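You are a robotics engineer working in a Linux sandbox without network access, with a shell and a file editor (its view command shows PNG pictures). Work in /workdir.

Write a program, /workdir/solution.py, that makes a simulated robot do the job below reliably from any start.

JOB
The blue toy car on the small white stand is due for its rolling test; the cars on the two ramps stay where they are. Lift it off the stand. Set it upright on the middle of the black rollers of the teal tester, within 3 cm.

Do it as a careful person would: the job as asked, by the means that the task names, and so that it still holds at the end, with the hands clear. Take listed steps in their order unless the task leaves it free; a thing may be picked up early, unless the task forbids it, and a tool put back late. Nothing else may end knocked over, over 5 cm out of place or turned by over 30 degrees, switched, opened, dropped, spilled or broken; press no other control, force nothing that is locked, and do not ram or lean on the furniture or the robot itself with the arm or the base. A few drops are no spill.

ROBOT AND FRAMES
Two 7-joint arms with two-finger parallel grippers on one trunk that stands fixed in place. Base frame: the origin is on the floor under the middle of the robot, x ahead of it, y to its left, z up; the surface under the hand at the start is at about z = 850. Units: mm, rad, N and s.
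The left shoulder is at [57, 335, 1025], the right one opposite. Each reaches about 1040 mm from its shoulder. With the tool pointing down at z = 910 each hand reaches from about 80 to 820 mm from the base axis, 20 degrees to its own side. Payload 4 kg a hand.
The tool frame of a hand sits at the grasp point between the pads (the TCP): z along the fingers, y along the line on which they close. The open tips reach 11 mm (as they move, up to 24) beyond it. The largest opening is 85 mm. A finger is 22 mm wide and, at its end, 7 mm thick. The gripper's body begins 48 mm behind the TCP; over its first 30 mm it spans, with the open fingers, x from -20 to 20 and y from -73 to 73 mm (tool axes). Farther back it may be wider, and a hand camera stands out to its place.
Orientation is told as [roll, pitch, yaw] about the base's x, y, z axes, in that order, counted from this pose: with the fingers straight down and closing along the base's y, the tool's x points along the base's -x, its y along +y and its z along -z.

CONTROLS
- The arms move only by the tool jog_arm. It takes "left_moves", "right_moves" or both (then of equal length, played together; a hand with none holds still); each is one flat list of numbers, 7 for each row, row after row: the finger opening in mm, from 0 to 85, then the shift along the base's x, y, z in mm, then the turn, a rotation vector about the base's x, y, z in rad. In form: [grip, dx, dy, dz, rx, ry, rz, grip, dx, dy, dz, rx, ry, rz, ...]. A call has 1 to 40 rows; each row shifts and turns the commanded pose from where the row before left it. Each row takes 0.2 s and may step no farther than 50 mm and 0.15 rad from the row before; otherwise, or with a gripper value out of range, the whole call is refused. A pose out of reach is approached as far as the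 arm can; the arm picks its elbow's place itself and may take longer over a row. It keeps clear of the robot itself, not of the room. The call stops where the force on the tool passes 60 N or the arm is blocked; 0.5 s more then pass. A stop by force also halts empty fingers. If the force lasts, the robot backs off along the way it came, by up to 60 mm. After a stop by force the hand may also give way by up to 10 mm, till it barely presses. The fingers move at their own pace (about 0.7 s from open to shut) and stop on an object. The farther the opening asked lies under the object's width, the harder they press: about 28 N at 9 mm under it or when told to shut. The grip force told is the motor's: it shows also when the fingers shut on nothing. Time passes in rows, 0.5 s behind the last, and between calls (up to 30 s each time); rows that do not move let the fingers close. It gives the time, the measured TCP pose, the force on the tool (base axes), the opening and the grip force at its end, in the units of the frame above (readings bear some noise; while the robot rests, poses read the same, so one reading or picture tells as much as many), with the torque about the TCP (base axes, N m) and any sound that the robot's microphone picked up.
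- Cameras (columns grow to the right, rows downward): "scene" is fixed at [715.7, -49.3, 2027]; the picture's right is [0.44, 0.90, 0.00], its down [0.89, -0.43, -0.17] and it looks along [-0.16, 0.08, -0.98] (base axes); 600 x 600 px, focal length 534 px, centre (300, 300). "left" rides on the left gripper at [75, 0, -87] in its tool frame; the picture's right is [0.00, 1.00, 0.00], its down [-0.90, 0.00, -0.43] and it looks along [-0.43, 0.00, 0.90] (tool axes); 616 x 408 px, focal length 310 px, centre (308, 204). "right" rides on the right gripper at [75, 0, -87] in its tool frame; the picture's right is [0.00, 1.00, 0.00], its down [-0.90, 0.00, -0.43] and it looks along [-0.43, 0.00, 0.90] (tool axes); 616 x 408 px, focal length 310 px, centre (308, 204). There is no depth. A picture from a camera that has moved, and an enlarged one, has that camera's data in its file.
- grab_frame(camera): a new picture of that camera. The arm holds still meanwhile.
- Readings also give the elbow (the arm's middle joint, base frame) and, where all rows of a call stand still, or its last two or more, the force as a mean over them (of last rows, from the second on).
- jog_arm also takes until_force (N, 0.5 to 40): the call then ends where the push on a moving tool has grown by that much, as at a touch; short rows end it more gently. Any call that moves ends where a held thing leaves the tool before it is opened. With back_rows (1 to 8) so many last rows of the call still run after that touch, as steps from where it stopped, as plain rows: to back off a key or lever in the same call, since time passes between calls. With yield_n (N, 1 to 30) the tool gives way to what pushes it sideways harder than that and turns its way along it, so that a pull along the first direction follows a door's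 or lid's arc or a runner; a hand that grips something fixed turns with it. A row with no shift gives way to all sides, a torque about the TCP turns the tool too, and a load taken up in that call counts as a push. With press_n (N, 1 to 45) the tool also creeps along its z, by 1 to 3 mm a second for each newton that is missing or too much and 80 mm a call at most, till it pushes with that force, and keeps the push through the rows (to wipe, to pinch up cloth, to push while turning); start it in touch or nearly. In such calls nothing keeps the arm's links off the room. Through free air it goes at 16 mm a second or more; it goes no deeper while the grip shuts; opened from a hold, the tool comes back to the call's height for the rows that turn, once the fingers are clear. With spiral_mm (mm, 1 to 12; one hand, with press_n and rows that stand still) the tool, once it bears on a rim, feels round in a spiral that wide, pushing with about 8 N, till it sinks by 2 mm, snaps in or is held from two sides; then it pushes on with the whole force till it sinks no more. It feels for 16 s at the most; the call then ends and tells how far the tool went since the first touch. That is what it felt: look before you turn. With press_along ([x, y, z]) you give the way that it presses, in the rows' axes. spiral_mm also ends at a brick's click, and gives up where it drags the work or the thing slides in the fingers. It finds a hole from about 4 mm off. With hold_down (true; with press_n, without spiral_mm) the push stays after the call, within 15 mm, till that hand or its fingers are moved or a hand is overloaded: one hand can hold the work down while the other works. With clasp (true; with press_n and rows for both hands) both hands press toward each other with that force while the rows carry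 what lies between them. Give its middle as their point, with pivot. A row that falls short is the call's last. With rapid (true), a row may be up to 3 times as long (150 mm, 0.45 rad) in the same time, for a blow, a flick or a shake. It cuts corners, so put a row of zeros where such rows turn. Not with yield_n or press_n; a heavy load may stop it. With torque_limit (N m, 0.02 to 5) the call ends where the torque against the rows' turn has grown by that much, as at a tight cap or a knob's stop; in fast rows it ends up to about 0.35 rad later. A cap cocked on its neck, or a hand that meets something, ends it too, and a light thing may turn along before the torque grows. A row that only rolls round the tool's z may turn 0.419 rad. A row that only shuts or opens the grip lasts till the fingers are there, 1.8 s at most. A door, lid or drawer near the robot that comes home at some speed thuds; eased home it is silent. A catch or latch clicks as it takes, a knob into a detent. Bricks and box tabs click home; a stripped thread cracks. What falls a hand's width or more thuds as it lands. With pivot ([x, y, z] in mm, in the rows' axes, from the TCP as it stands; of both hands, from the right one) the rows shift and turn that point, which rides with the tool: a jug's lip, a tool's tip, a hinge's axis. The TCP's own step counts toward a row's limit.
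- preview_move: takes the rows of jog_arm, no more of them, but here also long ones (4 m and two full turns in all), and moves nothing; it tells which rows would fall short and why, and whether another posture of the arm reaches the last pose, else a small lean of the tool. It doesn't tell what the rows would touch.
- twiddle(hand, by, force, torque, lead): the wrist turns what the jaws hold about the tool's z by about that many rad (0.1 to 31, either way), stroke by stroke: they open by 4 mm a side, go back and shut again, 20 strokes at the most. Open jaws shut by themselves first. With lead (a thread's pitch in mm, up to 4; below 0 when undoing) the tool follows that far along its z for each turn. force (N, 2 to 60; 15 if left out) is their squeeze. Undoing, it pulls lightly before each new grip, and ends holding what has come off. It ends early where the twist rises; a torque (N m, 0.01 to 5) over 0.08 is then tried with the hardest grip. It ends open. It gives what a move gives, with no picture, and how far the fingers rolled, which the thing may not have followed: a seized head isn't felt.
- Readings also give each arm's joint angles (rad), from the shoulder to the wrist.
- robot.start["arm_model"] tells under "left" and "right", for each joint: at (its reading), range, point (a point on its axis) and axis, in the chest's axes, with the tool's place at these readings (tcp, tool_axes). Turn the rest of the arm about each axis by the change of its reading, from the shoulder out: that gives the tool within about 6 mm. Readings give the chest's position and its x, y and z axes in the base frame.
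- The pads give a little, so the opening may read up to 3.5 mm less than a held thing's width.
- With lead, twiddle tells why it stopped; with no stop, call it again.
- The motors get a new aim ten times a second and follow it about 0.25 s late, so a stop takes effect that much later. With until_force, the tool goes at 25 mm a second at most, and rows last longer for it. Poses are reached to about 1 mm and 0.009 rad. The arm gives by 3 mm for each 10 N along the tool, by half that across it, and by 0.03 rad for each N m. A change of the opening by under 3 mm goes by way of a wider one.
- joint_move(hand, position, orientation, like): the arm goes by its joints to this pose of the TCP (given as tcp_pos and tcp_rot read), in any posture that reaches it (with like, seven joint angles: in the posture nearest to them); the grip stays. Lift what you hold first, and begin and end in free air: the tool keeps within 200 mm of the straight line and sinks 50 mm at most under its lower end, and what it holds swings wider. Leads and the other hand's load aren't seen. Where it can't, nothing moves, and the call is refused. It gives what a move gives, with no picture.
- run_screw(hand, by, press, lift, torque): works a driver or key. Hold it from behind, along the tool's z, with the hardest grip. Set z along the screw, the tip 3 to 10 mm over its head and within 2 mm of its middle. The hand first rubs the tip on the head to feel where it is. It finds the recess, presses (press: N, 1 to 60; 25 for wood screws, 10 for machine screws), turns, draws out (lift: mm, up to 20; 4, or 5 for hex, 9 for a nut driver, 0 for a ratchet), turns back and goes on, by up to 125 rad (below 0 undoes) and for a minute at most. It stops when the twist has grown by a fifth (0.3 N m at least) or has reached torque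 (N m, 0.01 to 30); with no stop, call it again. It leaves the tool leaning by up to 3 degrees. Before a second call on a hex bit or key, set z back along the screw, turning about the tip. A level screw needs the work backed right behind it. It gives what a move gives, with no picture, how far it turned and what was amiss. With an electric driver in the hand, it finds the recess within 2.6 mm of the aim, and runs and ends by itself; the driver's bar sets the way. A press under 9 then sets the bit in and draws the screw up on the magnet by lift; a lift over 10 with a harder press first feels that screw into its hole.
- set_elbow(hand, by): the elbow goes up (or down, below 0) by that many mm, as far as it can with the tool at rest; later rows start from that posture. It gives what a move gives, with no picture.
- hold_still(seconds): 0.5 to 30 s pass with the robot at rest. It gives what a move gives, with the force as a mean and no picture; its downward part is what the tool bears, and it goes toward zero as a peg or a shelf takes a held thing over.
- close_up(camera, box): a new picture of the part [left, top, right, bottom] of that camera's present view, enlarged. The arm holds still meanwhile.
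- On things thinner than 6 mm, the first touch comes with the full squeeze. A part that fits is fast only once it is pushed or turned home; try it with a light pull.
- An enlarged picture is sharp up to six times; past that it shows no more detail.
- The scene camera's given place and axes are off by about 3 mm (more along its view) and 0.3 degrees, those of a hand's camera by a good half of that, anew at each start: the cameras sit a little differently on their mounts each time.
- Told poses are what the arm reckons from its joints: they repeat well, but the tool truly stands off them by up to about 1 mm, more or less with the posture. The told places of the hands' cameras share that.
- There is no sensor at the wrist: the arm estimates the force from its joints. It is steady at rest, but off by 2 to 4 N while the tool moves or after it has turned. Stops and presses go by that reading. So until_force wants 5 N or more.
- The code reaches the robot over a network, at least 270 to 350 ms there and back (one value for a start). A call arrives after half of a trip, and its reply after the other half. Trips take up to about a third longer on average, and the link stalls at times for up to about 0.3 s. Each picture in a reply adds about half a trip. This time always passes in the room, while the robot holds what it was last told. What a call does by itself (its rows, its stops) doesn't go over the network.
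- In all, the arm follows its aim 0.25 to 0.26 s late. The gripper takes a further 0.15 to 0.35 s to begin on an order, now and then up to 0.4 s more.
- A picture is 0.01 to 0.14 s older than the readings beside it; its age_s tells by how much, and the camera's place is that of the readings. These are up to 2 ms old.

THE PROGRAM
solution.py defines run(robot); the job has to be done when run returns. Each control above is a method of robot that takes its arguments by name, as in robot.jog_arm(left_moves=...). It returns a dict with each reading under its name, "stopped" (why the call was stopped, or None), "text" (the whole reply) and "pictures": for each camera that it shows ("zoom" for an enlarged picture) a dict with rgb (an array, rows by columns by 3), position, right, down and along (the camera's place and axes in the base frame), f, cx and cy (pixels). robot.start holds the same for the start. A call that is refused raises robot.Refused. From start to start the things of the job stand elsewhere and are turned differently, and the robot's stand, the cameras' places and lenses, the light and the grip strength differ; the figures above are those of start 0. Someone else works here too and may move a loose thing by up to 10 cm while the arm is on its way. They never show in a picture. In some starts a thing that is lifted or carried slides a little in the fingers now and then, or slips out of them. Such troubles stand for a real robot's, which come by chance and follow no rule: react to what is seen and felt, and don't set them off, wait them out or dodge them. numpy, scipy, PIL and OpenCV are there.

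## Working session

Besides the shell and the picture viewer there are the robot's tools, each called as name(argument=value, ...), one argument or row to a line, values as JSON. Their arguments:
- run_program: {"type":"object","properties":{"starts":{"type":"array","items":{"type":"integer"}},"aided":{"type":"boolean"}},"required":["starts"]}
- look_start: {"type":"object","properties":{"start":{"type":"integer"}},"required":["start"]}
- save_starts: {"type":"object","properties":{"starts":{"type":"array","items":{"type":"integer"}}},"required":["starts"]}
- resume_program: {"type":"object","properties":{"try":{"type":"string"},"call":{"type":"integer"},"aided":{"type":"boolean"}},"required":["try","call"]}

Start 0 reads:
time_s: 0.0
left_tcp_pos: [331.4, 549.1, 1096.9]
left_tcp_rot: [0.0, 0.0, 0.0]
left_contact_force: [0.0, 0.0, 0.0]
left_ft_torque: [0.0, 0.0, 0.0]
left_grip_width: 85.2
left_grip_force: 0.0
left_joint angles: [-0.503, 0.082, 0.197, 1.609, -0.016, 1.45, -2.438]
left_elbow: [88.9, 351.9, 1443.9]
right_tcp_pos: [393.3, -238.8, 1130.8]
right_tcp_rot: [0.0, -0.002, 0.0]
right_contact_force: [0.0, 0.0, 0.0]
right_ft_torque: [0.0, 0.0, 0.0]
right_grip_width: 85.2
right_grip_force: 0.0
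right_joint angles: [-0.752, 0.26, -1.311, 1.484, 0.253, 1.588, 2.595]
right_elbow: [127.8, -407.0, 1432.9]
chest position: [-0.1, 0.0, 1024.7]
chest axes: [[1.0, 0.0, 0.0], [0.0, 1.0, 0.0], [0.0, 0.0, 1.0]]
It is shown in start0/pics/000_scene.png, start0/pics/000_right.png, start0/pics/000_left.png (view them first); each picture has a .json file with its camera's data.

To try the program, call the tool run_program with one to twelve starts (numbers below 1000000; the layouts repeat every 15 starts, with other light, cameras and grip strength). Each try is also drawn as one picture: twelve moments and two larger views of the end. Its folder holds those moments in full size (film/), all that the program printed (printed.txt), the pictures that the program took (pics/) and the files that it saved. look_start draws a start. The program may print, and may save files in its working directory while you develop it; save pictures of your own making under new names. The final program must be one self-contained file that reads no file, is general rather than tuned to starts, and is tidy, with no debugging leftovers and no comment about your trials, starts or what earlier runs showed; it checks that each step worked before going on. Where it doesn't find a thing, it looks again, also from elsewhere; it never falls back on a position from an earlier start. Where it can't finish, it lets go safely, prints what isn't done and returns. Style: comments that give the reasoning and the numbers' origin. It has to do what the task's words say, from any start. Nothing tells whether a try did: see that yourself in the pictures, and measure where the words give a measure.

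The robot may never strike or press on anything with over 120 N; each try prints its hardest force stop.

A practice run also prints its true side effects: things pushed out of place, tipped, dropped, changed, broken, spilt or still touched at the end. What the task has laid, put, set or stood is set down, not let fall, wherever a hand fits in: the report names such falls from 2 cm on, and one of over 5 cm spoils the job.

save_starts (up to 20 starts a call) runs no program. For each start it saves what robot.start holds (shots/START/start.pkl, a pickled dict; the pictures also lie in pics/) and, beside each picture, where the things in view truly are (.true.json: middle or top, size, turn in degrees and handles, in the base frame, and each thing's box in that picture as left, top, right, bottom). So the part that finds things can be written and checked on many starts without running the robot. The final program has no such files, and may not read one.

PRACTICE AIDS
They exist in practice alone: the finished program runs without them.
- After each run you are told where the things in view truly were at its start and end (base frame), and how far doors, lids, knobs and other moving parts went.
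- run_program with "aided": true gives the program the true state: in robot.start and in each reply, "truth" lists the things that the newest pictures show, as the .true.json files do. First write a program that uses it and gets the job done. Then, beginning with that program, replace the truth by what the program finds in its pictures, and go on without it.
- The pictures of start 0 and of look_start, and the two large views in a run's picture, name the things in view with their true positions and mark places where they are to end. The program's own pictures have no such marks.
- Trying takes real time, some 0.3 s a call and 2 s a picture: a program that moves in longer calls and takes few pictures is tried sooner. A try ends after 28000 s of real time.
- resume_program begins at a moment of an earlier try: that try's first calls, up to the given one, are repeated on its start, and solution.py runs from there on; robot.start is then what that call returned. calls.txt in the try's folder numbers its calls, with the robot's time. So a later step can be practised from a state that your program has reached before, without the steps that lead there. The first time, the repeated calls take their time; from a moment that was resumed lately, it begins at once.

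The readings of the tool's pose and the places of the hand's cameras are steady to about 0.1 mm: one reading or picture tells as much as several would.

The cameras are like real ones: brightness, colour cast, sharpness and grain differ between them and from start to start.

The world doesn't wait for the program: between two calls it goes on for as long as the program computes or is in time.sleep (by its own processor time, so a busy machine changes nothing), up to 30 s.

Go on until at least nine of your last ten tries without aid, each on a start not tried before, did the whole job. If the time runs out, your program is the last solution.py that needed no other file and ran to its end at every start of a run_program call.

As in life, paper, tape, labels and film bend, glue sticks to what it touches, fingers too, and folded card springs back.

```bash
cd /workdir; ls -laR . | head -50; cat start0/pics/*.json
```

```text
.:
total 16
drwxr-xr-x  4 agent agent 4096 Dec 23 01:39 .
drwxr-xr-x 22 root  root  4096 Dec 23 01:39 ..
drwxr-xr-x  2 agent agent 4096 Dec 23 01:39 pics
drwxr-xr-x  3 agent agent 4096 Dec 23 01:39 start0

./pics:
total 8
drwxr-xr-x 2 agent agent 4096 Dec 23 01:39 .
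drwxr-xr-x 4 agent agent 4096 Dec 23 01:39 ..

./start0:
total 12
drwxr-xr-x 3 agent agent 4096 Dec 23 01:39 .
drwxr-xr-x 4 agent agent 4096 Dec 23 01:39 ..
drwxr-xr-x 2 agent agent 4096 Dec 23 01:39 pics

./start0/pics:
total 1240
drwxr-xr-x 2 agent agent   4096 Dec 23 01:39 .
drwxr-xr-x 3 agent agent   4096 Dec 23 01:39 ..
-rw-r--r-- 1 agent agent    192 Jan  1  1970 000_left.json
-rw-r--r-- 1 agent agent 378165 Jan  1  1970 000_left.png
-rw-r--r-- 1 agent agent    195 Jan  1  1970 000_right.json
-rw-r--r-- 1 agent agent 358586 Jan  1  1970 000_right.png
-rw-r--r-- 1 agent agent    194 Jan  1  1970 000_scene.json
-rw-r--r-- 1 agent agent 506317 Jan  1  1970 000_scene.png
{"position": [256.7, 548.7, 1184.4], "right": [0.0002, 1.0, -0.0012], "down": [0.9023, 0.0003, 0.431], "along": [0.431, -0.0012, -0.9023], "f": 309.7, "cx": 308.0, "cy": 204.0, "age_s": 0.035}{"position": [318.9, -239.3, 1217.7], "right": [0.0006, 1.0, -0.0026], "down": [0.9018, 0.0006, 0.4323], "along": [0.4323, -0.0025, -0.9018], "f": 309.7, "cx": 308.0, "cy": 204.0, "age_s": 0.038}{"position": [715.7, -49.3, 2027.0], "right": [0.4363, 0.8998, 0.0], "down": [0.886, -0.4296, -0.1744], "along": [-0.1569, 0.0761, -0.9847], "f": 534.3, "cx": 300.0, "cy": 300.0, "age_s": 0.095}
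```

View /workdir/start0/pics/000_scene.png

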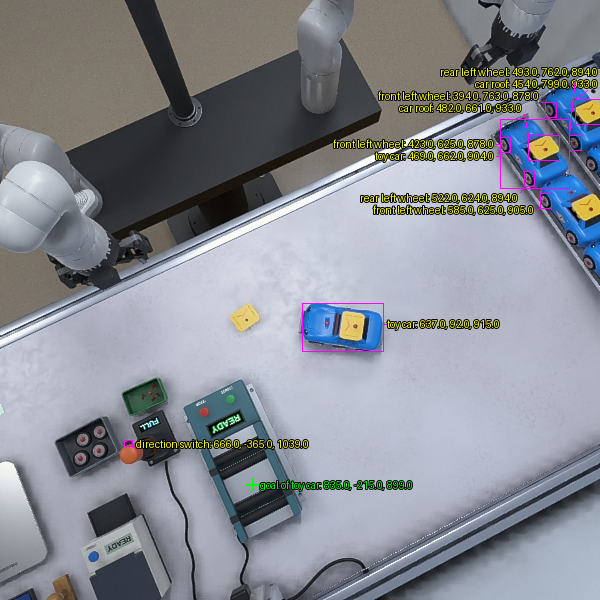

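View /workdir/start0/pics/000_right.png

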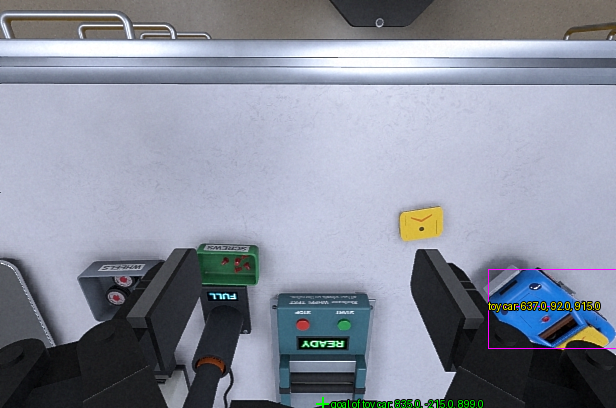

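View /workdir/start0/pics/000_left.png

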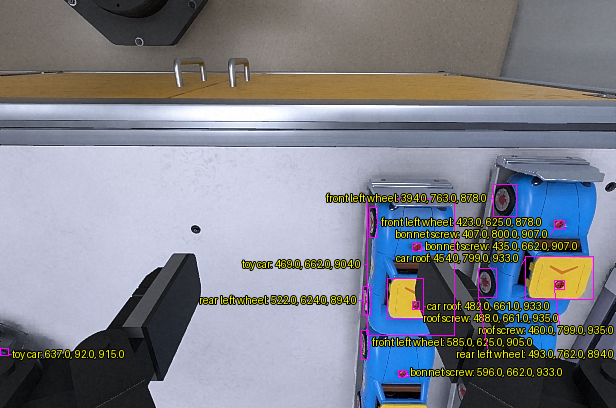

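save_starts(
  starts=[0,1,2,3,4,5,6,7,8,9,10,11,12,13,14,15,16,17,18,19],
)

```text
shots/0: start.pkl, pics/000_scene.true.json, pics/000_right.true.json, pics/000_left.true.json
shots/1: start.pkl, pics/000_scene.true.json, pics/000_right.true.json, pics/000_left.true.json
shots/2: start.pkl, pics/000_scene.true.json, pics/000_right.true.json, pics/000_left.true.json
shots/3: start.pkl, pics/000_scene.true.json, pics/000_right.true.json, pics/000_left.true.json
shots/4: start.pkl, pics/000_scene.true.json, pics/000_right.true.json, pics/000_left.true.json
shots/5: start.pkl, pics/000_scene.true.json, pics/000_right.true.json, pics/000_left.true.json
shots/6: start.pkl, pics/000_scene.true.json, pics/000_right.true.json, pics/000_left.true.json
shots/7: start.pkl, pics/000_scene.true.json, pics/000_right.true.json, pics/000_left.true.json
shots/8: start.pkl, pics/000_scene.true.json, pics/000_right.true.json, pics/000_left.true.json
shots/9: start.pkl, pics/000_scene.true.json, pics/000_right.true.json, pics/000_left.true.json
shots/10: start.pkl, pics/000_scene.true.json, pics/000_right.true.json, pics/000_left.true.json
shots/11: start.pkl, pics/000_scene.true.json, pics/000_right.true.json, pics/000_left.true.json
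shots/12: start.pkl, pics/000_scene.true.json, pics/000_right.true.json, pics/000_left.true.json
shots/13: start.pkl, pics/000_scene.true.json, pics/000_right.true.json, pics/000_left.true.json
shots/14: start.pkl, pics/000_scene.true.json, pics/000_right.true.json, pics/000_left.true.json
shots/15: start.pkl, pics/000_scene.true.json, pics/000_right.true.json, pics/000_left.true.json
shots/16: start.pkl, pics/000_scene.true.json, pics/000_right.true.json, pics/000_left.true.json
shots/17: start.pkl, pics/000_scene.true.json, pics/000_right.true.json, pics/000_left.true.json
shots/18: start.pkl, pics/000_scene.true.json, pics/000_right.true.json, pics/000_left.true.json
shots/19: start.pkl, pics/000_scene.true.json, pics/000_right.true.json, pics/000_left.true.json
```

```bash
cd /workdir; ls -R shots/0; cat shots/0/pics/000_scene.true.json; echo; python3 -c "
import pickle
d=pickle.load(open('shots/0/start.pkl','rb'))
for k,v in d.items():
    if k=='pictures':
        for c,p in v.items(): print(c,{a:(b if a!='rgb' else b.shape) for a,b in p.items()})
    else: print(k,v)
"; nproc; python3 -c "import cv2,scipy,numpy;print(cv2.__version__,scipy.__version__,numpy.__version__)"; python3 -c "import matplotlib"
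```

```text
shots/0:
pics
start.pkl

shots/0/pics:
000_left.json
000_left.png
000_left.true.json
000_right.json
000_right.png
000_right.true.json
000_scene.json
000_scene.png
000_scene.true.json
{"time_s": 0.0, "things": [{"name": "toy car", "centre": [637.0, 92.0, 915.0], "size": [84.0, 164.0, 54.0], "yaw": -35.0, "tilt": 0, "foot_top_z": [887.0, 942.0], "box": [302, 303, 383, 351]}, {"name": "tester rollers", "top": [835.0, -215.0, 899.0], "size": [100.0, 184.0], "yaw": -90.0}, {"name": "bonnet screw", "centre": [435.0, 662.0, 907.0], "size": [9.0, 9.0, 10.0], "yaw": -90.0, "tilt": 9, "foot_top_z": [901.0, 913.0]}, {"name": "car roof", "centre": [482.0, 661.0, 933.0], "size": [57.0, 45.0, 7.0], "yaw": -90.0, "tilt": 9, "foot_top_z": [926.0, 940.0], "box": [528, 135, 559, 160]}, {"name": "front left wheel", "centre": [423.0, 625.0, 878.0], "moves": "turns", "axis": [-0.01, -1.0, 0.0], "pivot": [423.0, 625.0, 878.0], "now": 0.1, "shut_open": [0.0, 360.0], "box": [500, 137, 510, 152]}, {"name": "roof screw", "centre": [488.0, 661.0, 935.0], "size": [9.0, 9.0, 10.0], "yaw": -90.0, "tilt": 9, "foot_top_z": [929.0, 940.0]}, {"name": "toy car", "centre": [469.0, 662.0, 904.0], "size": [84.0, 164.0, 54.0], "yaw": -90.0, "tilt": 9, "foot_top_z": [864.0, 944.0], "box": [500, 119, 569, 188]}, {"name": "rear left wheel", "centre": [522.0, 624.0, 894.0], "moves": "turns", "axis": [-0.01, -1.0, 0.0], "pivot": [522.0, 624.0, 894.0], "now": 0.1, "shut_open": [0.0, 360.0], "box": [524, 171, 534, 186]}, {"name": "front left wheel", "centre": [394.0, 763.0, 878.0], "moves": "turns", "axis": [-0.02, -1.0, 0.0], "pivot": [394.0, 763.0, 878.0], "now": 0.1, "shut_open": [0.0, 360.0], "box": [545, 102, 556, 117]}, {"name": "direction switch", "centre": [666.0, -365.0, 1039.0], "handles": [[662.0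, -365.0, 1039.0]], "moves": "slides", "axis": [0.0, 0.0, 1.0], "now": -5.0, "shut_open": [-5.0, 5.0], "box": [124, 440, 132, 446]}, {"name": "car roof", "centre": [454.0, 799.0, 933.0], "size": [57.0, 45.0, 7.0], "yaw": -91.0, "tilt": 9, "foot_top_z": [926.0, 940.0], "box": [575, 99, 600, 124]}, {"name": "bonnet screw", "centre": [407.0, 800.0, 907.0], "size": [9.0, 9.0, 10.0], "yaw": -91.0, "tilt": 9, "foot_top_z": [901.0, 913.0]}, {"name": "roof screw", "centre": [460.0, 799.0, 935.0], "size": [9.0, 9.0, 10.0], "yaw": -91.0, "tilt": 9, "foot_top_z": [929.0, 940.0]}, {"name": "front left wheel", "centre": [585.0, 625.0, 905.0], "moves": "turns", "axis": [-0.01, -1.0, 0.0], "pivot": [585.0, 625.0, 905.0], "now": 0.3, "shut_open": [0.0, 360.0], "box": [540, 193, 551, 208]}, {"name": "bonnet screw", "centre": [596.0, 662.0, 933.0], "size": [9.0, 9.0, 10.0], "yaw": -90.0, "tilt": 9, "foot_top_z": [927.0, 939.0]}, {"name": "rear left wheel", "centre": [493.0, 762.0, 894.0], "moves": "turns", "axis": [-0.02, -1.0, 0.0], "pivot": [493.0, 762.0, 894.0], "now": 0.1, "shut_open": [0.0, 360.0], "box": [569, 135, 581, 150]}]}
stopped None
text time_s: 0.0
left_tcp_pos: [331.4, 549.1, 1096.9]
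left_tcp_rot: [0.0, 0.0, 0.0]
left_contact_force: [0.0, 0.0, 0.0]
left_ft_torque: [0.0, 0.0, 0.0]
left_grip_width: 85.2
left_grip_force: 0.0
left_joint angles: [-0.503, 0.082, 0.197, 1.609, -0.016, 1.45, -2.438]
left_elbow: [88.9, 351.9, 1443.9]
right_tcp_pos: [393.3, -238.8, 1130.8]
right_tcp_rot: [0.0, -0.002, 0.0]
right_contact_force: [0.0, 0.0, 0.0]
right_ft_torque: [0.0, 0.0, 0.0]
right_grip_width: 85.2
right_grip_force: 0.0
right_joint angles: [-0.752, 0.26, -1.311, 1.484, 0.253, 1.588, 2.595]
right_elbow: [127.8, -407.0, 1432.9]
chest position: [-0.1, 0.0, 1024.7]
chest axes: [[1.0, 0.0, 0.0], [0.0, 1.0, 0.0], [0.0, 0.0, 1.0]]
time_s 0.0
left_tcp_pos [331.4, 549.1, 1096.9]
left_tcp_rot [0.0, 0.0, 0.0]
left_contact_force [0.0, 0.0, 0.0]
left_ft_torque [0.0, 0.0, 0.0]
left_grip_width 85.2
left_grip_force 0.0
left_joint angles [-0.503, 0.082, 0.197, 1.609, -0.016, 1.45, -2.438]
left_elbow [88.9, 351.9, 1443.9]
right_tcp_pos [393.3, -238.8, 1130.8]
right_tcp_rot [0.0, -0.002, 0.0]
right_contact_force [0.0, 0.0, 0.0]
right_ft_torque [0.0, 0.0, 0.0]
right_grip_width 85.2
right_grip_force 0.0
right_joint angles [-0.752, 0.26, -1.311, 1.484, 0.253, 1.588, 2.595]
right_elbow [127.8, -407.0, 1432.9]
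chest position [-0.1, 0.0, 1024.7]
chest axes [[1.0, 0.0, 0.0], [0.0, 1.0, 0.0], [0.0, 0.0, 1.0]]
scene {'position': array([ 715.7,  -49.3, 2027. ]), 'right': array([0.4363, 0.8998, 0.    ]), 'down': array([ 0.886 , -0.4296, -0.1744]), 'along': array([-0.1569,  0.0761, -0.9847]), 'f': 534.3, 'cx': 300.0, 'cy': 300.0, 'age_s': 0.095, 'rgb': (600, 600, 3)}
right {'position': array([ 318.9, -239.3, 1217.7]), 'right': array([ 6.0e-04,  1.0e+00, -2.6e-03]), 'down': array([9.018e-01, 6.000e-04, 4.323e-01]), 'along': array([ 0.4323, -0.0025, -0.9018]), 'f': 309.7, 'cx': 308.0, 'cy': 204.0, 'age_s': 0.038, 'rgb': (408, 616, 3)}
left {'position': array([ 256.7,  548.7, 1184.4]), 'right': array([ 2.0e-04,  1.0e+00, -1.2e-03]), 'down': array([9.023e-01, 3.000e-04, 4.310e-01]), 'along': array([ 0.431 , -0.0012, -0.9023]), 'f': 309.7, 'cx': 308.0, 'cy': 204.0, 'age_s': 0.035, 'rgb': (408, 616, 3)}
arm_model {'left': {'at': [-0.50353, 0.08273, 0.19792, 1.60937, -0.01623, 1.45054, -2.43892], 'range': [[-3.05433, 3.05433], [-2.19911, 2.19911], [-3.05433, 3.05433], [0.03491, 2.53073], [-3.05433, 3.05433], [-2.04204, 2.04204], [-3.05433, 3.05433]], 'point': [[60.0, 330.0, -128.4], [57.4, 334.7, 0.0], [69.6, 348.7, 209.7], [88.9, 352.2, 419.2], [250.9, 481.1, 394.2], [331.3, 548.9, 381.6], [331.5, 548.9, 214.1]], 'axis': [[0.0, 0.0, -1.0], [-0.4825, 0.8759, 0.0], [0.0724, 0.0399, 0.9966], [-0.6447, 0.7642, 0.0163], [0.7576, 0.6417, -0.1194], [-0.6463, 0.7631, 0.0001], [0.0004, 0.0004, -1.0]], 'slides': [False, False, False, False, False, False, False], 'tcp': [331.5, 548.9, 72.1], 'tool_axes': [[-1.0, -0.0001, -0.0004], [-0.0001, 1.0, 0.0004], [0.0004, 0.0004, -1.0]]}, 'right': {'at': [-0.75259, 0.25988, -1.31144, 1.48405, 0.25255, 1.58808, 2.59548], 'range': [[-3.05433, 3.05433], [-2.19911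, 2.19911], [-3.05433, 3.05433], [0.03491, 2.53073], [-3.05433, 3.05433], [-2.04204, 2.04204], [-3.05433, 3.05433]], 'point': [[60.0, -330.0, -128.4], [56.3, -333.9, 0.0], [91.4, -375.5, 203.3], [127.7, -407.2, 408.2], [302.6, -293.8, 413.6], [393.0, -238.7, 415.5], [393.2, -238.7, 248.0]], 'axis': [[0.0, 0.0, 1.0], [0.6835, 0.73, 0.0], [-0.1876, 0.1757, -0.9664], [-0.5065, 0.8257, 0.2484], [-0.8547, -0.5189, -0.0181], [-0.5189, 0.8548, -0.0015], [-0.0015, 0.0009, 1.0]], 'slides': [False, False, False, False, False, False, False], 'tcp': [393.4, -238.8, 106.0], 'tool_axes': [[-1.0, 0.0006, -0.0015], [0.0006, 1.0, -0.0009], [0.0015, -0.0009, -1.0]]}}
2
4.12.0 1.16.1 2.3.5Traceback (most recent call last):
  File "<string>", line 1, in <module>
    import matplotlib
ModuleNotFoundError: No module named 'matplotlib'
```

```bash
cd /workdir; mkdir -p dev; python3 -c "
import pickle,numpy as np
from PIL import Image
ims=[pickle.load(open(f'shots/{i}/start.pkl','rb'))['pictures']['scene']['rgb'] for i in range(20)]
print([i.shape for i in ims])
for k in range(3):
    a=ims[k*6:k*6+6]
    Image.fromarray(np.vstack([np.hstack(a[:3]),np.hstack(a[3:])])).save(f'dev/m{k}.png')
"
```

```text
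[(600, 600, 3), (600, 600, 3), (600, 600, 3), (600, 600, 3), (600, 600, 3), (600, 600, 3), (600, 600, 3), (600, 600, 3), (600, 600, 3), (600, 600, 3), (600, 600, 3), (600, 600, 3), (600, 600, 3), (600, 600, 3), (600, 600, 3), (600, 600, 3), (600, 600, 3), (600, 600, 3), (600, 600, 3), (600, 600, 3)]
```

View /workdir/dev/m0.png

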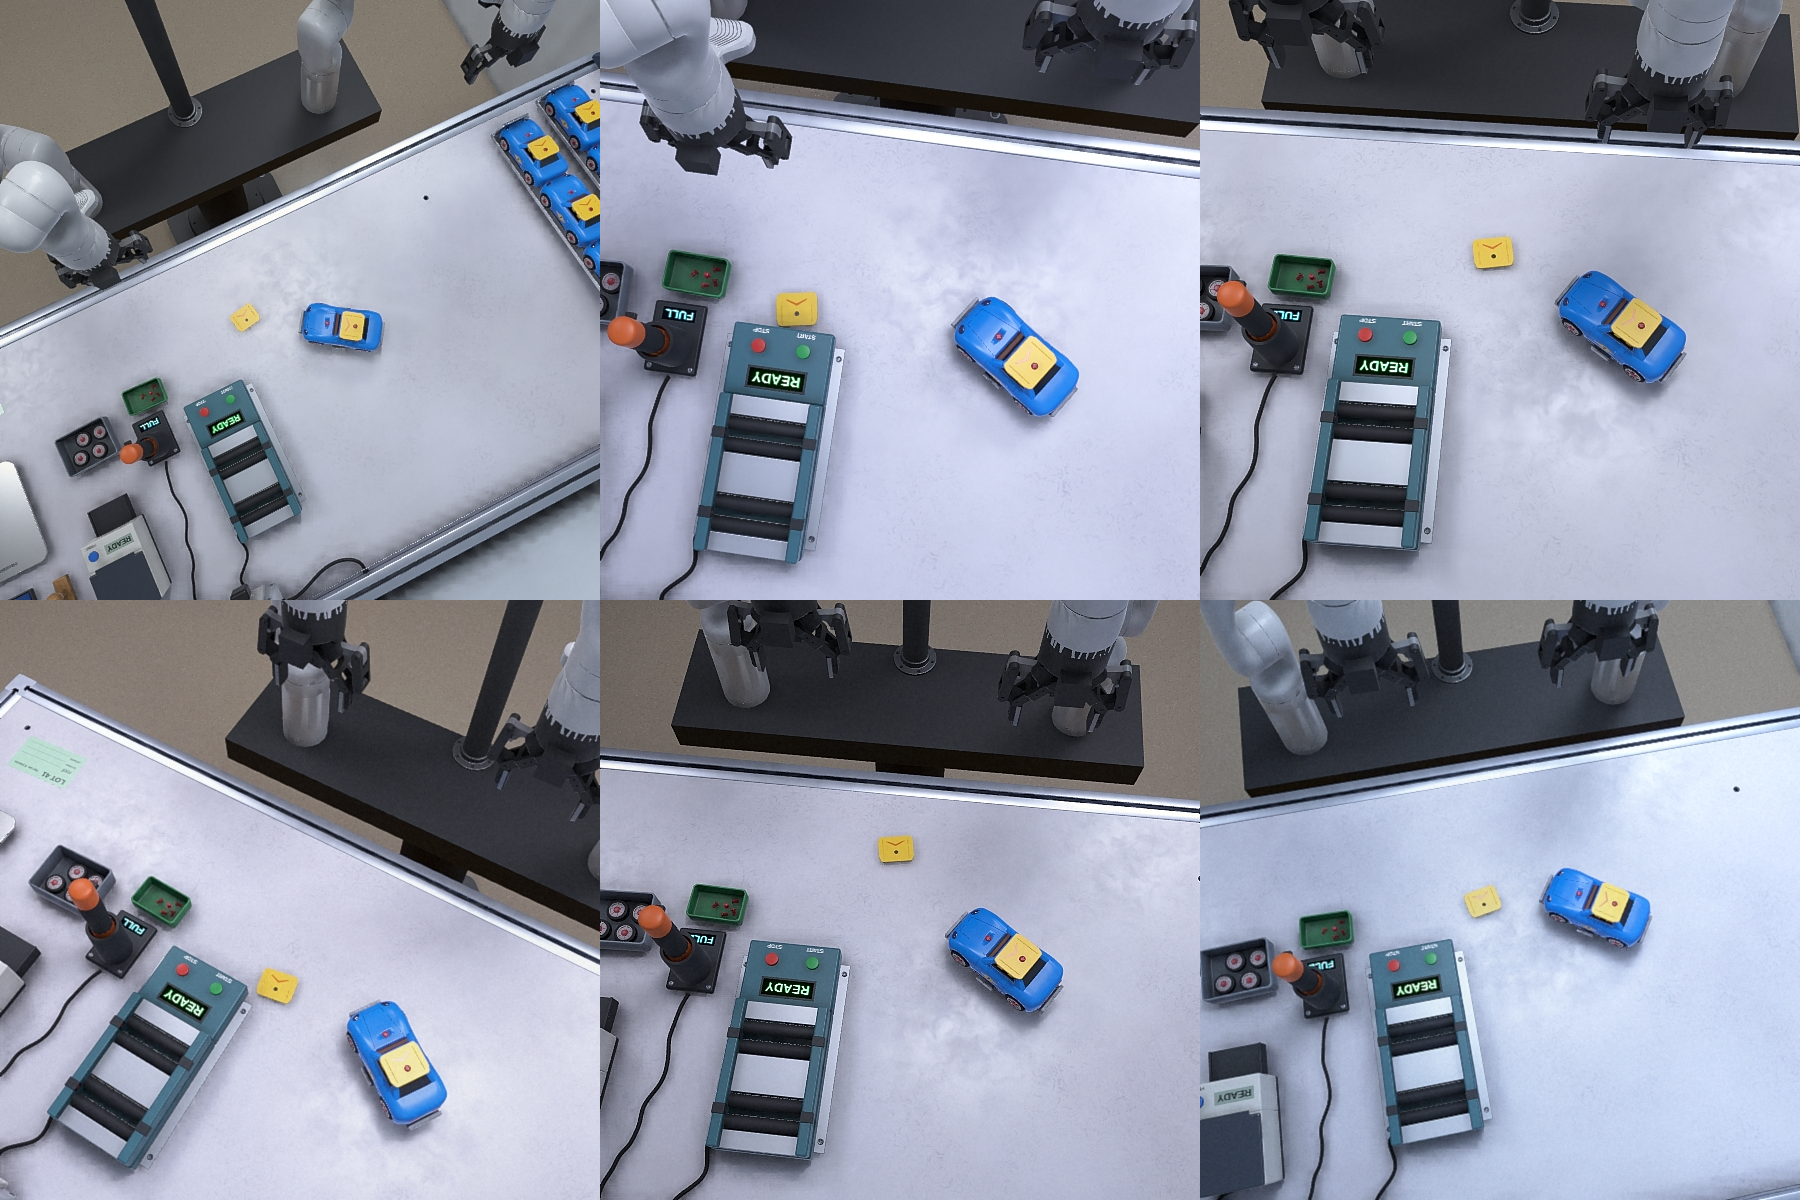

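View /workdir/dev/m1.png

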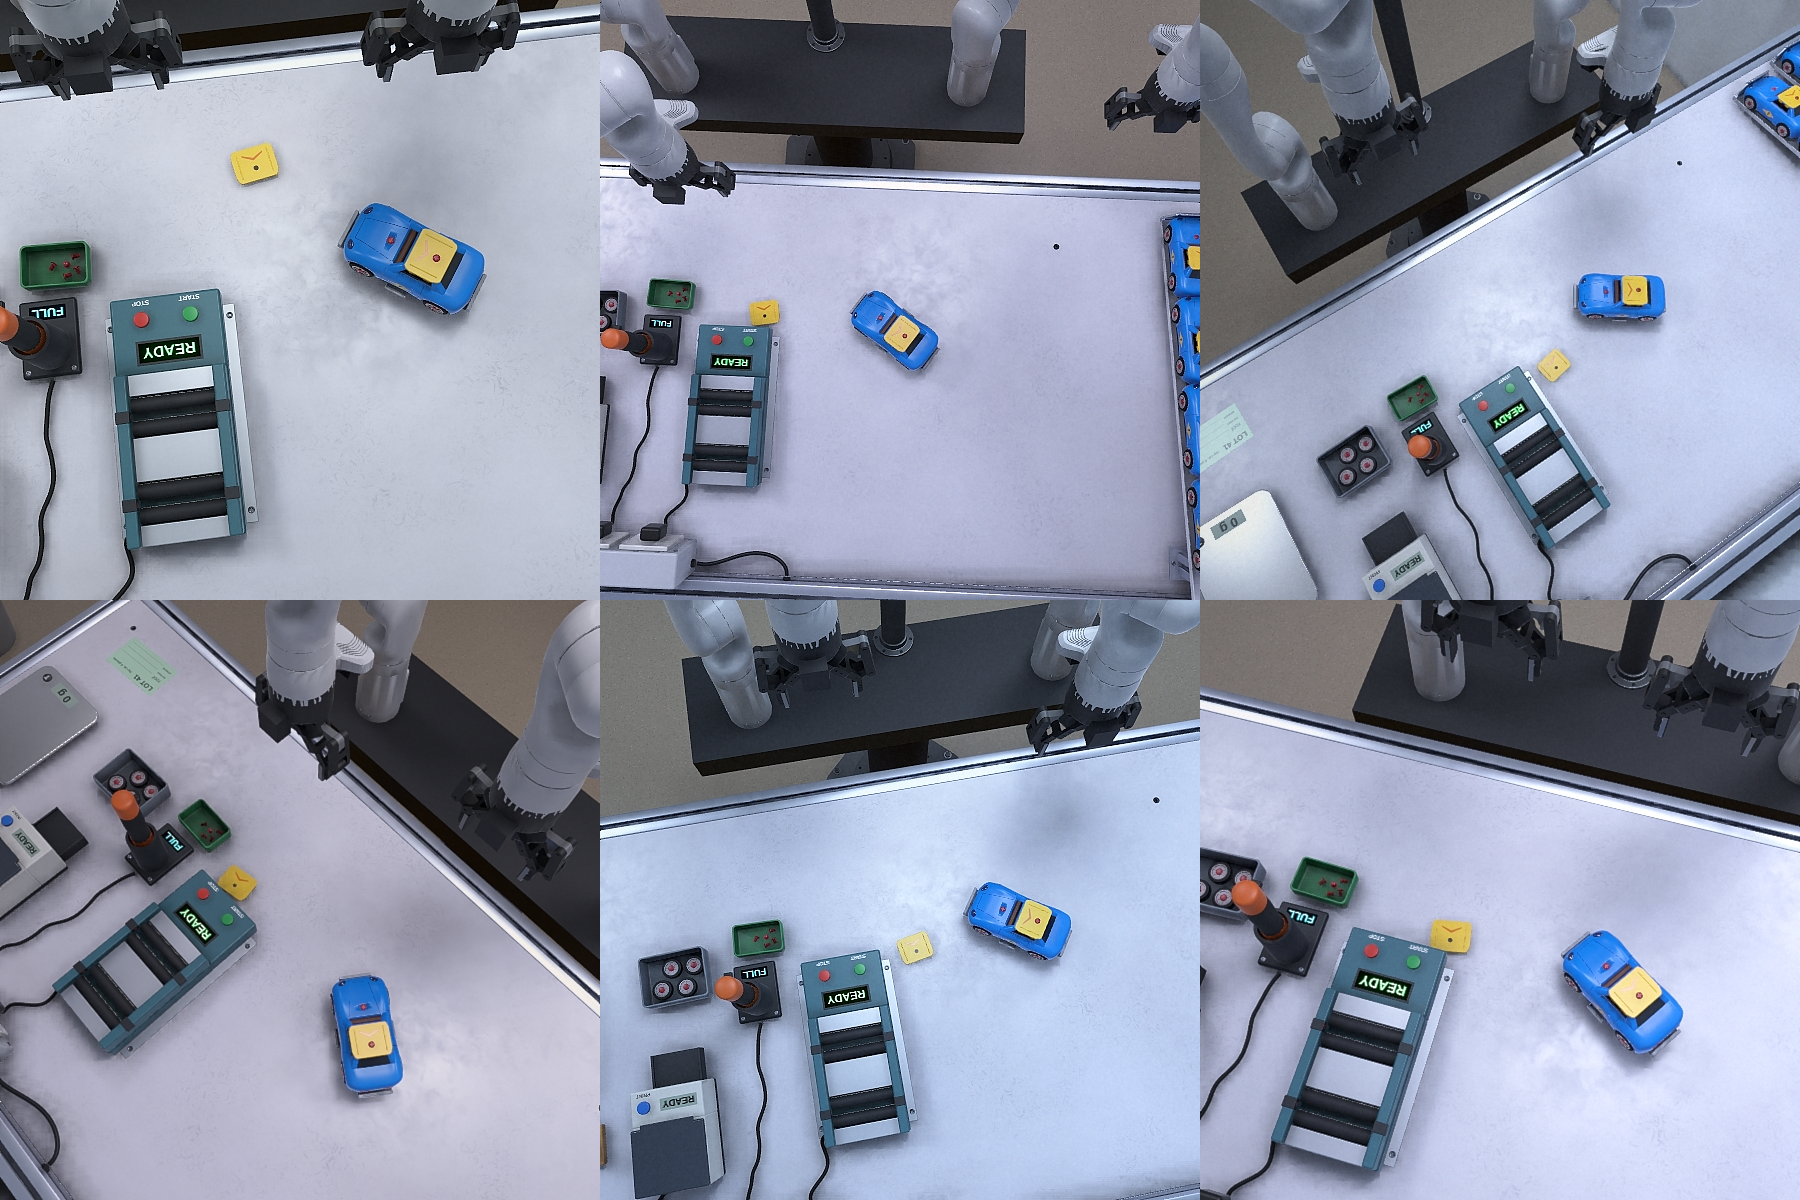

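View /workdir/dev/m2.png

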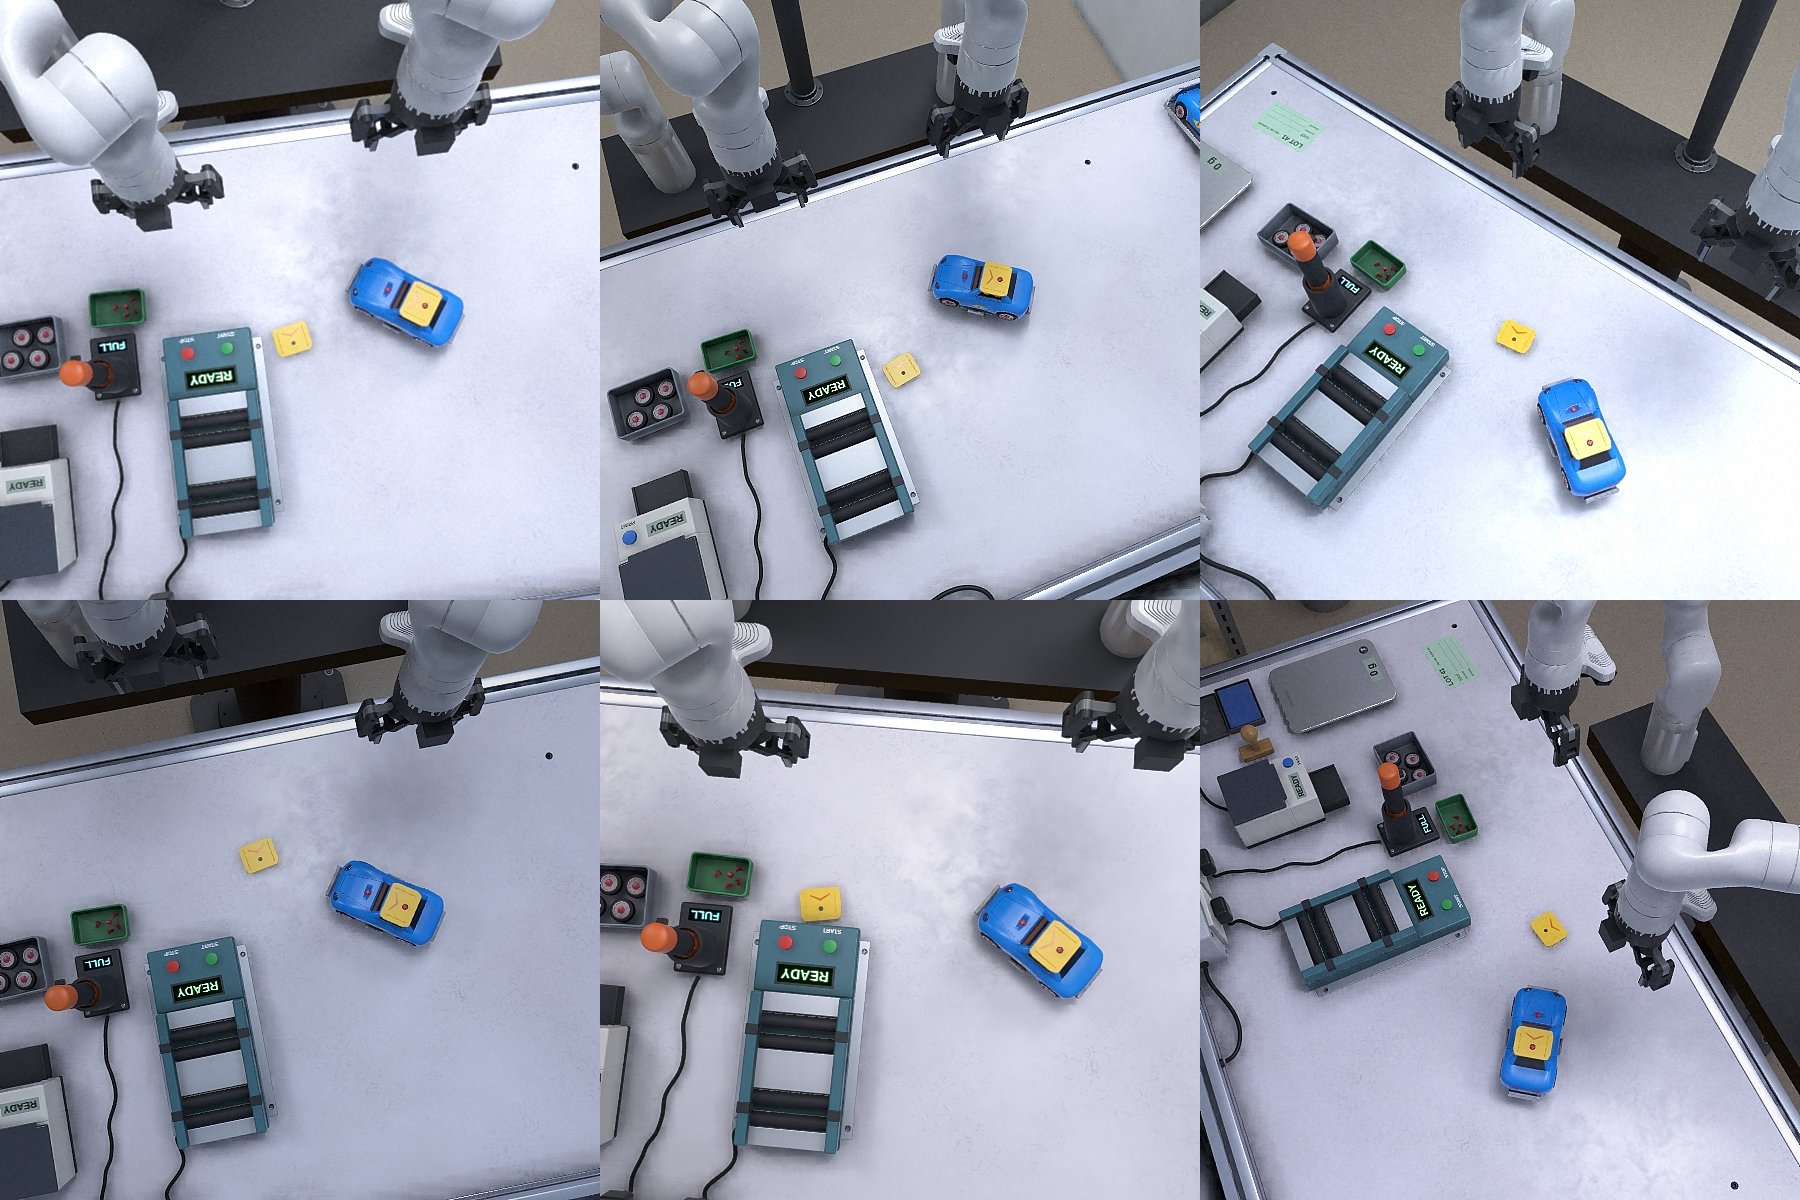

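```bash
cd /workdir; python3 -c "
import pickle,json,numpy as np
for i in range(20):
    d=pickle.load(open(f'shots/{i}/start.pkl','rb'))
    print(i,'L',d['left_tcp_pos'],d['left_tcp_rot'],'R',d['right_tcp_pos'],d['right_tcp_rot'],'cam',d['pictures']['scene']['position'],d['pictures']['scene']['f'],d['chest position'])
    print('    ',d['left_joint angles'],d['right_joint angles'])
    seen=set()
    for c in ['scene','left','right']:
      for t in json.load(open(f'shots/{i}/pics/000_{c}.true.json'))['things']:
        if t['name'] in('toy car','tester rollers','direction switch') :
            k=(t['name'],tuple(t.get('centre',t.get('top'))))
            if k in seen: continue
            seen.add(k)
            print('    ',c,t['name'],t.get('centre',t.get('top')),t.get('size'),t.get('yaw'),t.get('tilt'),t.get('foot_top_z'))
names=set()
for i in range(20):
    for c in ['scene','left','right']:
      for t in json.load(open(f'shots/{i}/pics/000_{c}.true.json'))['things']: names.add(t['name'])
print(names)
"
```

```text
0 L [331.4, 549.1, 1096.9] [0.0, 0.0, 0.0] R [393.3, -238.8, 1130.8] [0.0, -0.002, 0.0] cam [ 715.7  -49.3 2027. ] 534.3 [-0.1, 0.0, 1024.7]
     [-0.503, 0.082, 0.197, 1.609, -0.016, 1.45, -2.438] [-0.752, 0.26, -1.311, 1.484, 0.253, 1.588, 2.595]
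     scene toy car [637.0, 92.0, 915.0] [84.0, 164.0, 54.0] -35.0 0 [887.0, 942.0]
     scene tester rollers [835.0, -215.0, 899.0] [100.0, 184.0] -90.0 None None
     scene toy car [469.0, 662.0, 904.0] [84.0, 164.0, 54.0] -90.0 9 [864.0, 944.0]
     scene direction switch [666.0, -365.0, 1039.0] None None None None
1 L [322.5, 193.2, 1197.9] [0.0, 0.0, 0.0] R [426.4, -171.9, 1096.8] [0.0, 0.0, 0.0] cam [ 687.5   52.6 1906. ] 768.7 [-0.0, 0.1, 1024.6]
     [0.379, -0.026, -0.093, 1.4, -0.002, 1.77, 2.67] [-0.218, 0.309, -0.864, 1.44, 0.232, 1.499, 2.503]
     scene toy car [587.0, 192.0, 915.0] [84.0, 164.0, 54.0] -35.0 0 [887.0, 942.0]
     scene tester rollers [785.0, -115.0, 899.0] [100.0, 184.0] -90.0 None None
     scene direction switch [616.0, -265.0, 1039.0] None None None None
2 L [438.9, 137.7, 1127.0] [0.0, -0.002, 0.0] R [402.6, -222.2, 1179.3] [0.002, 0.0, 0.002] cam [ 915.7   10.6 1846.2] 757.0 [-0.1, -0.2, 1024.9]
     [0.035, 0.326, -0.644, 1.271, 0.195, 1.604, 2.496] [-0.513, 0.243, -1.093, 1.285, 0.216, 1.74, 2.615]
     scene toy car [587.0, 142.0, 915.0] [84.0, 164.0, 54.0] -35.0 0 [887.0, 942.0]
     scene tester rollers [785.0, -165.0, 899.0] [100.0, 184.0] -90.0 None None
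     scene direction switch [615.0, -315.0, 1039.0] None None None None
3 L [343.2, 153.6, 1181.4] [0.0, 0.0, 0.0] R [339.4, -162.1, 1191.7] [0.0, 0.0, 0.0] cam [ 919.   153.9 1862. ] 694.4 [0.1, -0.0, 1024.7]
     [0.569, 0.054, 0.017, 1.37, -0.002, 1.717, 2.59] [0.525, 0.04, -0.014, 1.353, 0.0, 1.749, 2.604]
     scene toy car [637.0, 142.0, 915.0] [84.0, 164.0, 54.0] -35.0 0 [887.0, 942.0]
     scene tester rollers [835.0, -165.0, 899.0] [100.0, 184.0] -90.0 None None
     scene direction switch [665.0, -315.0, 1039.0] None None None None
4 L [410.6, 206.4, 1163.1] [0.0, 0.0, 0.0] R [354.7, -124.0, 1157.9] [0.002, 0.0, 0.0] cam [ 978.4   71.7 1848.8] 691.8 [0.1, -0.1, 1024.9]
     [0.084, 0.154, -0.309, 1.323, 0.047, 1.67, 2.756] [0.602, 0.11, -0.003, 1.384, 0.0, 1.648, 2.536]
     scene toy car [637.0, 192.0, 915.0] [84.0, 164.0, 54.0] -35.0 0 [887.0, 942.0]
     scene tester rollers [835.0, -115.0, 899.0] [100.0, 184.0] -90.0 None None
5 L [343.0, 154.7, 1171.9] [0.0, 0.0, -0.002] R [351.8, -135.0, 1194.1] [0.0, 0.0, -0.002] cam [ 871.3  -69.9 1860.7] 623.0 [0.1, -0.1, 1024.8]
     [0.367, 0.054, -0.199, 1.401, 0.01, 1.686, 2.58] [0.585, 0.101, -0.002, 1.278, 0.0, 1.763, 2.555]
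     scene toy car [587.0, 142.0, 915.0] [84.0, 164.0, 54.0] -35.0 0 [887.0, 942.0]
     scene tester rollers [785.0, -165.0, 899.0] [100.0, 184.0] -90.0 None None
6 L [432.2, 157.2, 1096.6] [0.0, 0.0, 0.0] R [430.1, -162.0, 1135.1] [-0.002, 0.0, 0.0] cam [ 820.6  -32.6 1878.5] 824.2 [0.1, 0.1, 1024.9]
     [-0.122, 0.321, -0.785, 1.407, 0.225, 1.504, 2.491] [0.03, 0.264, -0.548, 1.307, 0.138, 1.607, 2.585]
     scene toy car [587.0, 142.0, 915.0] [84.0, 164.0, 54.0] -35.0 0 [887.0, 942.0]
     scene tester rollers [785.0, -165.0, 899.0] [100.0, 184.0] -90.0 None None
7 L [298.3, 583.4, 1097.1] [0.0, 0.0, 0.0] R [440.1, -135.5, 1096.9] [0.0, -0.002, 0.0] cam [ 740.1  206.9 2026.6] 596.5 [0.0, 0.0, 1025.0]
     [-0.977, 0.091, -0.175, 1.6, 0.016, 1.45, -2.34] [0.035, 0.333, -0.634, 1.358, 0.197, 1.511, 2.487]
     scene toy car [637.0, 192.0, 915.0] [84.0, 164.0, 54.0] -35.0 0 [887.0, 942.0]
     scene tester rollers [835.0, -115.0, 899.0] [100.0, 184.0] -90.0 None None
     scene direction switch [665.0, -265.0, 1039.0] None None None None
8 L [431.4, 159.2, 1124.2] [0.0, 0.0, -0.002] R [323.7, -190.2, 1206.1] [0.0, 0.002, 0.002] cam [ 767.  -276.9 1884.7] 529.4 [-0.0, -0.0, 1025.0]
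     [0.002, 0.276, -0.593, 1.333, 0.154, 1.578, 2.566] [0.7, -0.024, 0.211, 1.37, 0.005, 1.796, 2.655]
     scene toy car [637.0, 92.0, 915.0] [84.0, 164.0, 54.0] -35.0 0 [887.0, 942.0]
     scene tester rollers [835.0, -215.0, 899.0] [100.0, 184.0] -90.0 None None
     scene direction switch [665.0, -365.0, 1039.0] None None None None
9 L [361.0, 105.4, 1161.0] [0.0, -0.002, -0.001] R [429.3, -162.6, 1140.1] [0.0, 0.002, 0.0] cam [ 761.1  191.8 1872.5] 651.9 [0.1, -0.1, 1024.9]
     [0.604, 0.15, -0.042, 1.326, 0.007, 1.663, 2.499] [-0.002, 0.271, -0.593, 1.29, 0.148, 1.627, 2.576]
     scene toy car [587.0, 142.0, 915.0] [84.0, 164.0, 54.0] -35.0 0 [887.0, 942.0]
     scene tester rollers [785.0, -165.0, 899.0] [100.0, 184.0] -90.0 None None
     scene direction switch [615.0, -315.0, 1039.0] None None None None
10 L [422.3, 181.8, 1096.9] [-0.002, 0.0, 0.0] R [337.6, -165.4, 1189.5] [0.0, 0.0, 0.0] cam [ 807.  -149.1 1897.8] 609.6 [-0.0, -0.1, 1024.9]
     [-0.374, 0.349, -1.079, 1.461, 0.305, 1.513, 2.445] [0.522, 0.031, -0.009, 1.368, 0.0, 1.742, 2.609]
     scene toy car [637.0, 92.0, 915.0] [84.0, 164.0, 54.0] -35.0 0 [887.0, 942.0]
     scene tester rollers [835.0, -215.0, 899.0] [100.0, 184.0] -90.0 None None
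     scene direction switch [665.0, -365.0, 1039.0] None None None None
11 L [363.9, 96.3, 1172.0] [0.0, 0.0, -0.001] R [345.7, -147.5, 1194.3] [0.0, 0.001, 0.0] cam [ 874.3    3.6 1862.1] 750.3 [0.1, -0.1, 1024.9]
     [0.443, 0.183, -0.271, 1.258, 0.049, 1.705, 2.44] [0.541, 0.073, -0.026, 1.309, 0.0, 1.761, 2.576]
     scene toy car [587.0, 92.0, 915.0] [84.0, 164.0, 54.0] -35.0 0 [887.0, 942.0]
     scene tester rollers [785.0, -215.0, 899.0] [100.0, 184.0] -90.0 None None
     scene direction switch [615.0, -365.0, 1039.0] None None None None
12 L [420.9, 184.9, 1159.4] [-0.002, 0.0, 0.0] R [445.3, -114.3, 1096.6] [0.0, 0.0, 0.0] cam [ 682.7   21.2 1902.7] 669.8 [-0.0, 0.1, 1025.0]
     [-0.215, 0.265, -0.826, 1.274, 0.194, 1.682, 2.571] [0.211, 0.344, -0.442, 1.312, 0.145, 1.518, 2.503]
     scene toy car [587.0, 192.0, 915.0] [84.0, 164.0, 54.0] -35.0 0 [887.0, 942.0]
     scene tester rollers [785.0, -115.0, 899.0] [100.0, 184.0] -90.0 None None
     scene direction switch [615.0, -265.0, 1039.0] None None None None
13 L [428.3, 166.5, 1097.6] [0.002, 0.002, -0.002] R [433.7, -150.8, 1097.1] [0.002, 0.0, -0.003] cam [ 897.8 -134.2 1842.1] 590.2 [-0.2, -0.1, 1024.8]
     [-0.047, 0.272, -0.625, 1.429, 0.159, 1.494, 2.569] [-0.021, 0.305, -0.651, 1.396, 0.182, 1.501, 2.519]
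     scene toy car [587.0, 142.0, 915.0] [84.0, 164.0, 54.0] -35.0 0 [887.0, 942.0]
     scene tester rollers [785.0, -165.0, 899.0] [100.0, 184.0] -90.0 None None
14 L [412.4, 201.6, 1128.6] [0.001, -0.002, -0.003] R [427.1, -169.6, 1096.7] [0.0, 0.0, 0.0] cam [ 918.6  205.9 1840.8] 662.7 [0.1, 0.2, 1024.8]
     [-0.136, 0.187, -0.604, 1.421, 0.108, 1.566, 2.684] [-0.284, 0.349, -0.997, 1.433, 0.293, 1.515, 2.442]
     scene toy car [637.0, 142.0, 915.0] [84.0, 164.0, 54.0] -35.0 0 [887.0, 942.0]
     scene tester rollers [835.0, -165.0, 899.0] [100.0, 184.0] -90.0 None None
     scene direction switch [665.0, -315.0, 1039.0] None None None None
15 L [437.8, 140.8, 1096.9] [0.0, 0.0, 0.0] R [345.3, -149.0, 1174.1] [0.0, 0.002, -0.002] cam [ 700.3  -53.9 1919.5] 672.7 [-0.1, 0.2, 1024.8]
     [0.003, 0.328, -0.66, 1.37, 0.199, 1.51, 2.492] [0.56, 0.063, 0.0, 1.384, 0.0, 1.696, 2.58]
     scene toy car [637.0, 92.0, 915.0] [84.0, 164.0, 54.0] -35.0 0 [887.0, 942.0]
     scene tester rollers [835.0, -215.0, 899.0] [100.0, 184.0] -90.0 None None
     scene direction switch [665.0, -365.0, 1039.0] None None None None
16 L [402.5, 222.4, 1162.4] [0.0, 0.0, 0.0] R [425.3, -176.3, 1097.0] [0.0, -0.001, 0.0] cam [ 674.2   18.3 1900.4] 754.9 [-0.1, 0.0, 1024.6]
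     [-0.152, 0.14, -0.541, 1.356, 0.073, 1.665, 2.763] [-0.269, 0.312, -0.922, 1.449, 0.248, 1.501, 2.496]
     scene toy car [587.0, 192.0, 915.0] [84.0, 164.0, 54.0] -35.0 0 [887.0, 942.0]
     scene tester rollers [785.0, -115.0, 899.0] [100.0, 184.0] -90.0 None None
     scene direction switch [616.0, -265.0, 1039.0] None None None None
17 L [440.9, 129.9, 1096.7] [0.0, 0.0, -0.002] R [411.1, -204.3, 1161.0] [0.002, 0.0, 0.002] cam [ 784.7  444.5 2160.2] 824.2 [0.0, -0.0, 1024.7]
     [0.11, 0.328, -0.538, 1.347, 0.166, 1.51, 2.508] [-0.288, 0.218, -0.82, 1.316, 0.159, 1.674, 2.639]
     scene toy car [587.0, 142.0, 915.0] [84.0, 164.0, 54.0] -35.0 0 [887.0, 942.0]
     scene tester rollers [785.0, -165.0, 899.0] [100.0, 184.0] -90.0 None None
     scene direction switch [615.0, -315.0, 1039.0] None None None None
18 L [315.9, 566.4, 1096.9] [0.0, 0.002, 0.0] R [351.4, -134.7, 1159.5] [0.0, 0.0, 0.0] cam [ 654.4  253.2 2038.4] 476.8 [-0.1, -0.1, 1024.8]
     [-0.642, 0.084, 0.119, 1.607, -0.009, 1.452, -2.379] [0.515, 0.093, -0.082, 1.4, 0.007, 1.649, 2.546]
     scene toy car [637.0, 142.0, 915.0] [84.0, 164.0, 54.0] -35.0 0 [887.0, 942.0]
     scene tester rollers [835.0, -165.0, 899.0] [100.0, 184.0] -90.0 None None
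     scene toy car [469.0, 711.0, 904.0] [84.0, 164.0, 54.0] -90.0 9 [864.0, 944.0]
     scene toy car [441.0, 849.0, 904.0] [84.0, 164.0, 54.0] -91.0 9 [864.0, 944.0]
19 L [302.6, 582.2, 1188.3] [0.0, 0.0, -0.002] R [433.6, -150.3, 1121.8] [-0.002, 0.002, 0.002] cam [ 799.3  278.6 2013.1] 498.3 [-0.2, -0.2, 1024.7]
     [-0.529, 0.091, 0.323, 1.309, -0.03, 1.745, -2.295] [-0.021, 0.307, -0.674, 1.318, 0.19, 1.583, 2.515]
     scene toy car [637.0, 192.0, 915.0] [84.0, 164.0, 54.0] -35.0 0 [887.0, 942.0]
     scene tester rollers [835.0, -115.0, 899.0] [100.0, 184.0] -90.0 None None
{'bonnet screw', 'tester rollers', 'spare screw', 'rear left wheel', 'cordless screwdriver', 'roof screw', 'front right wheel', 'toy car', 'car roof', 'front left wheel', 'parts tray', 'stop button', 'direction switch', 'spare wheel', 'rear right wheel', 'start button'}
```

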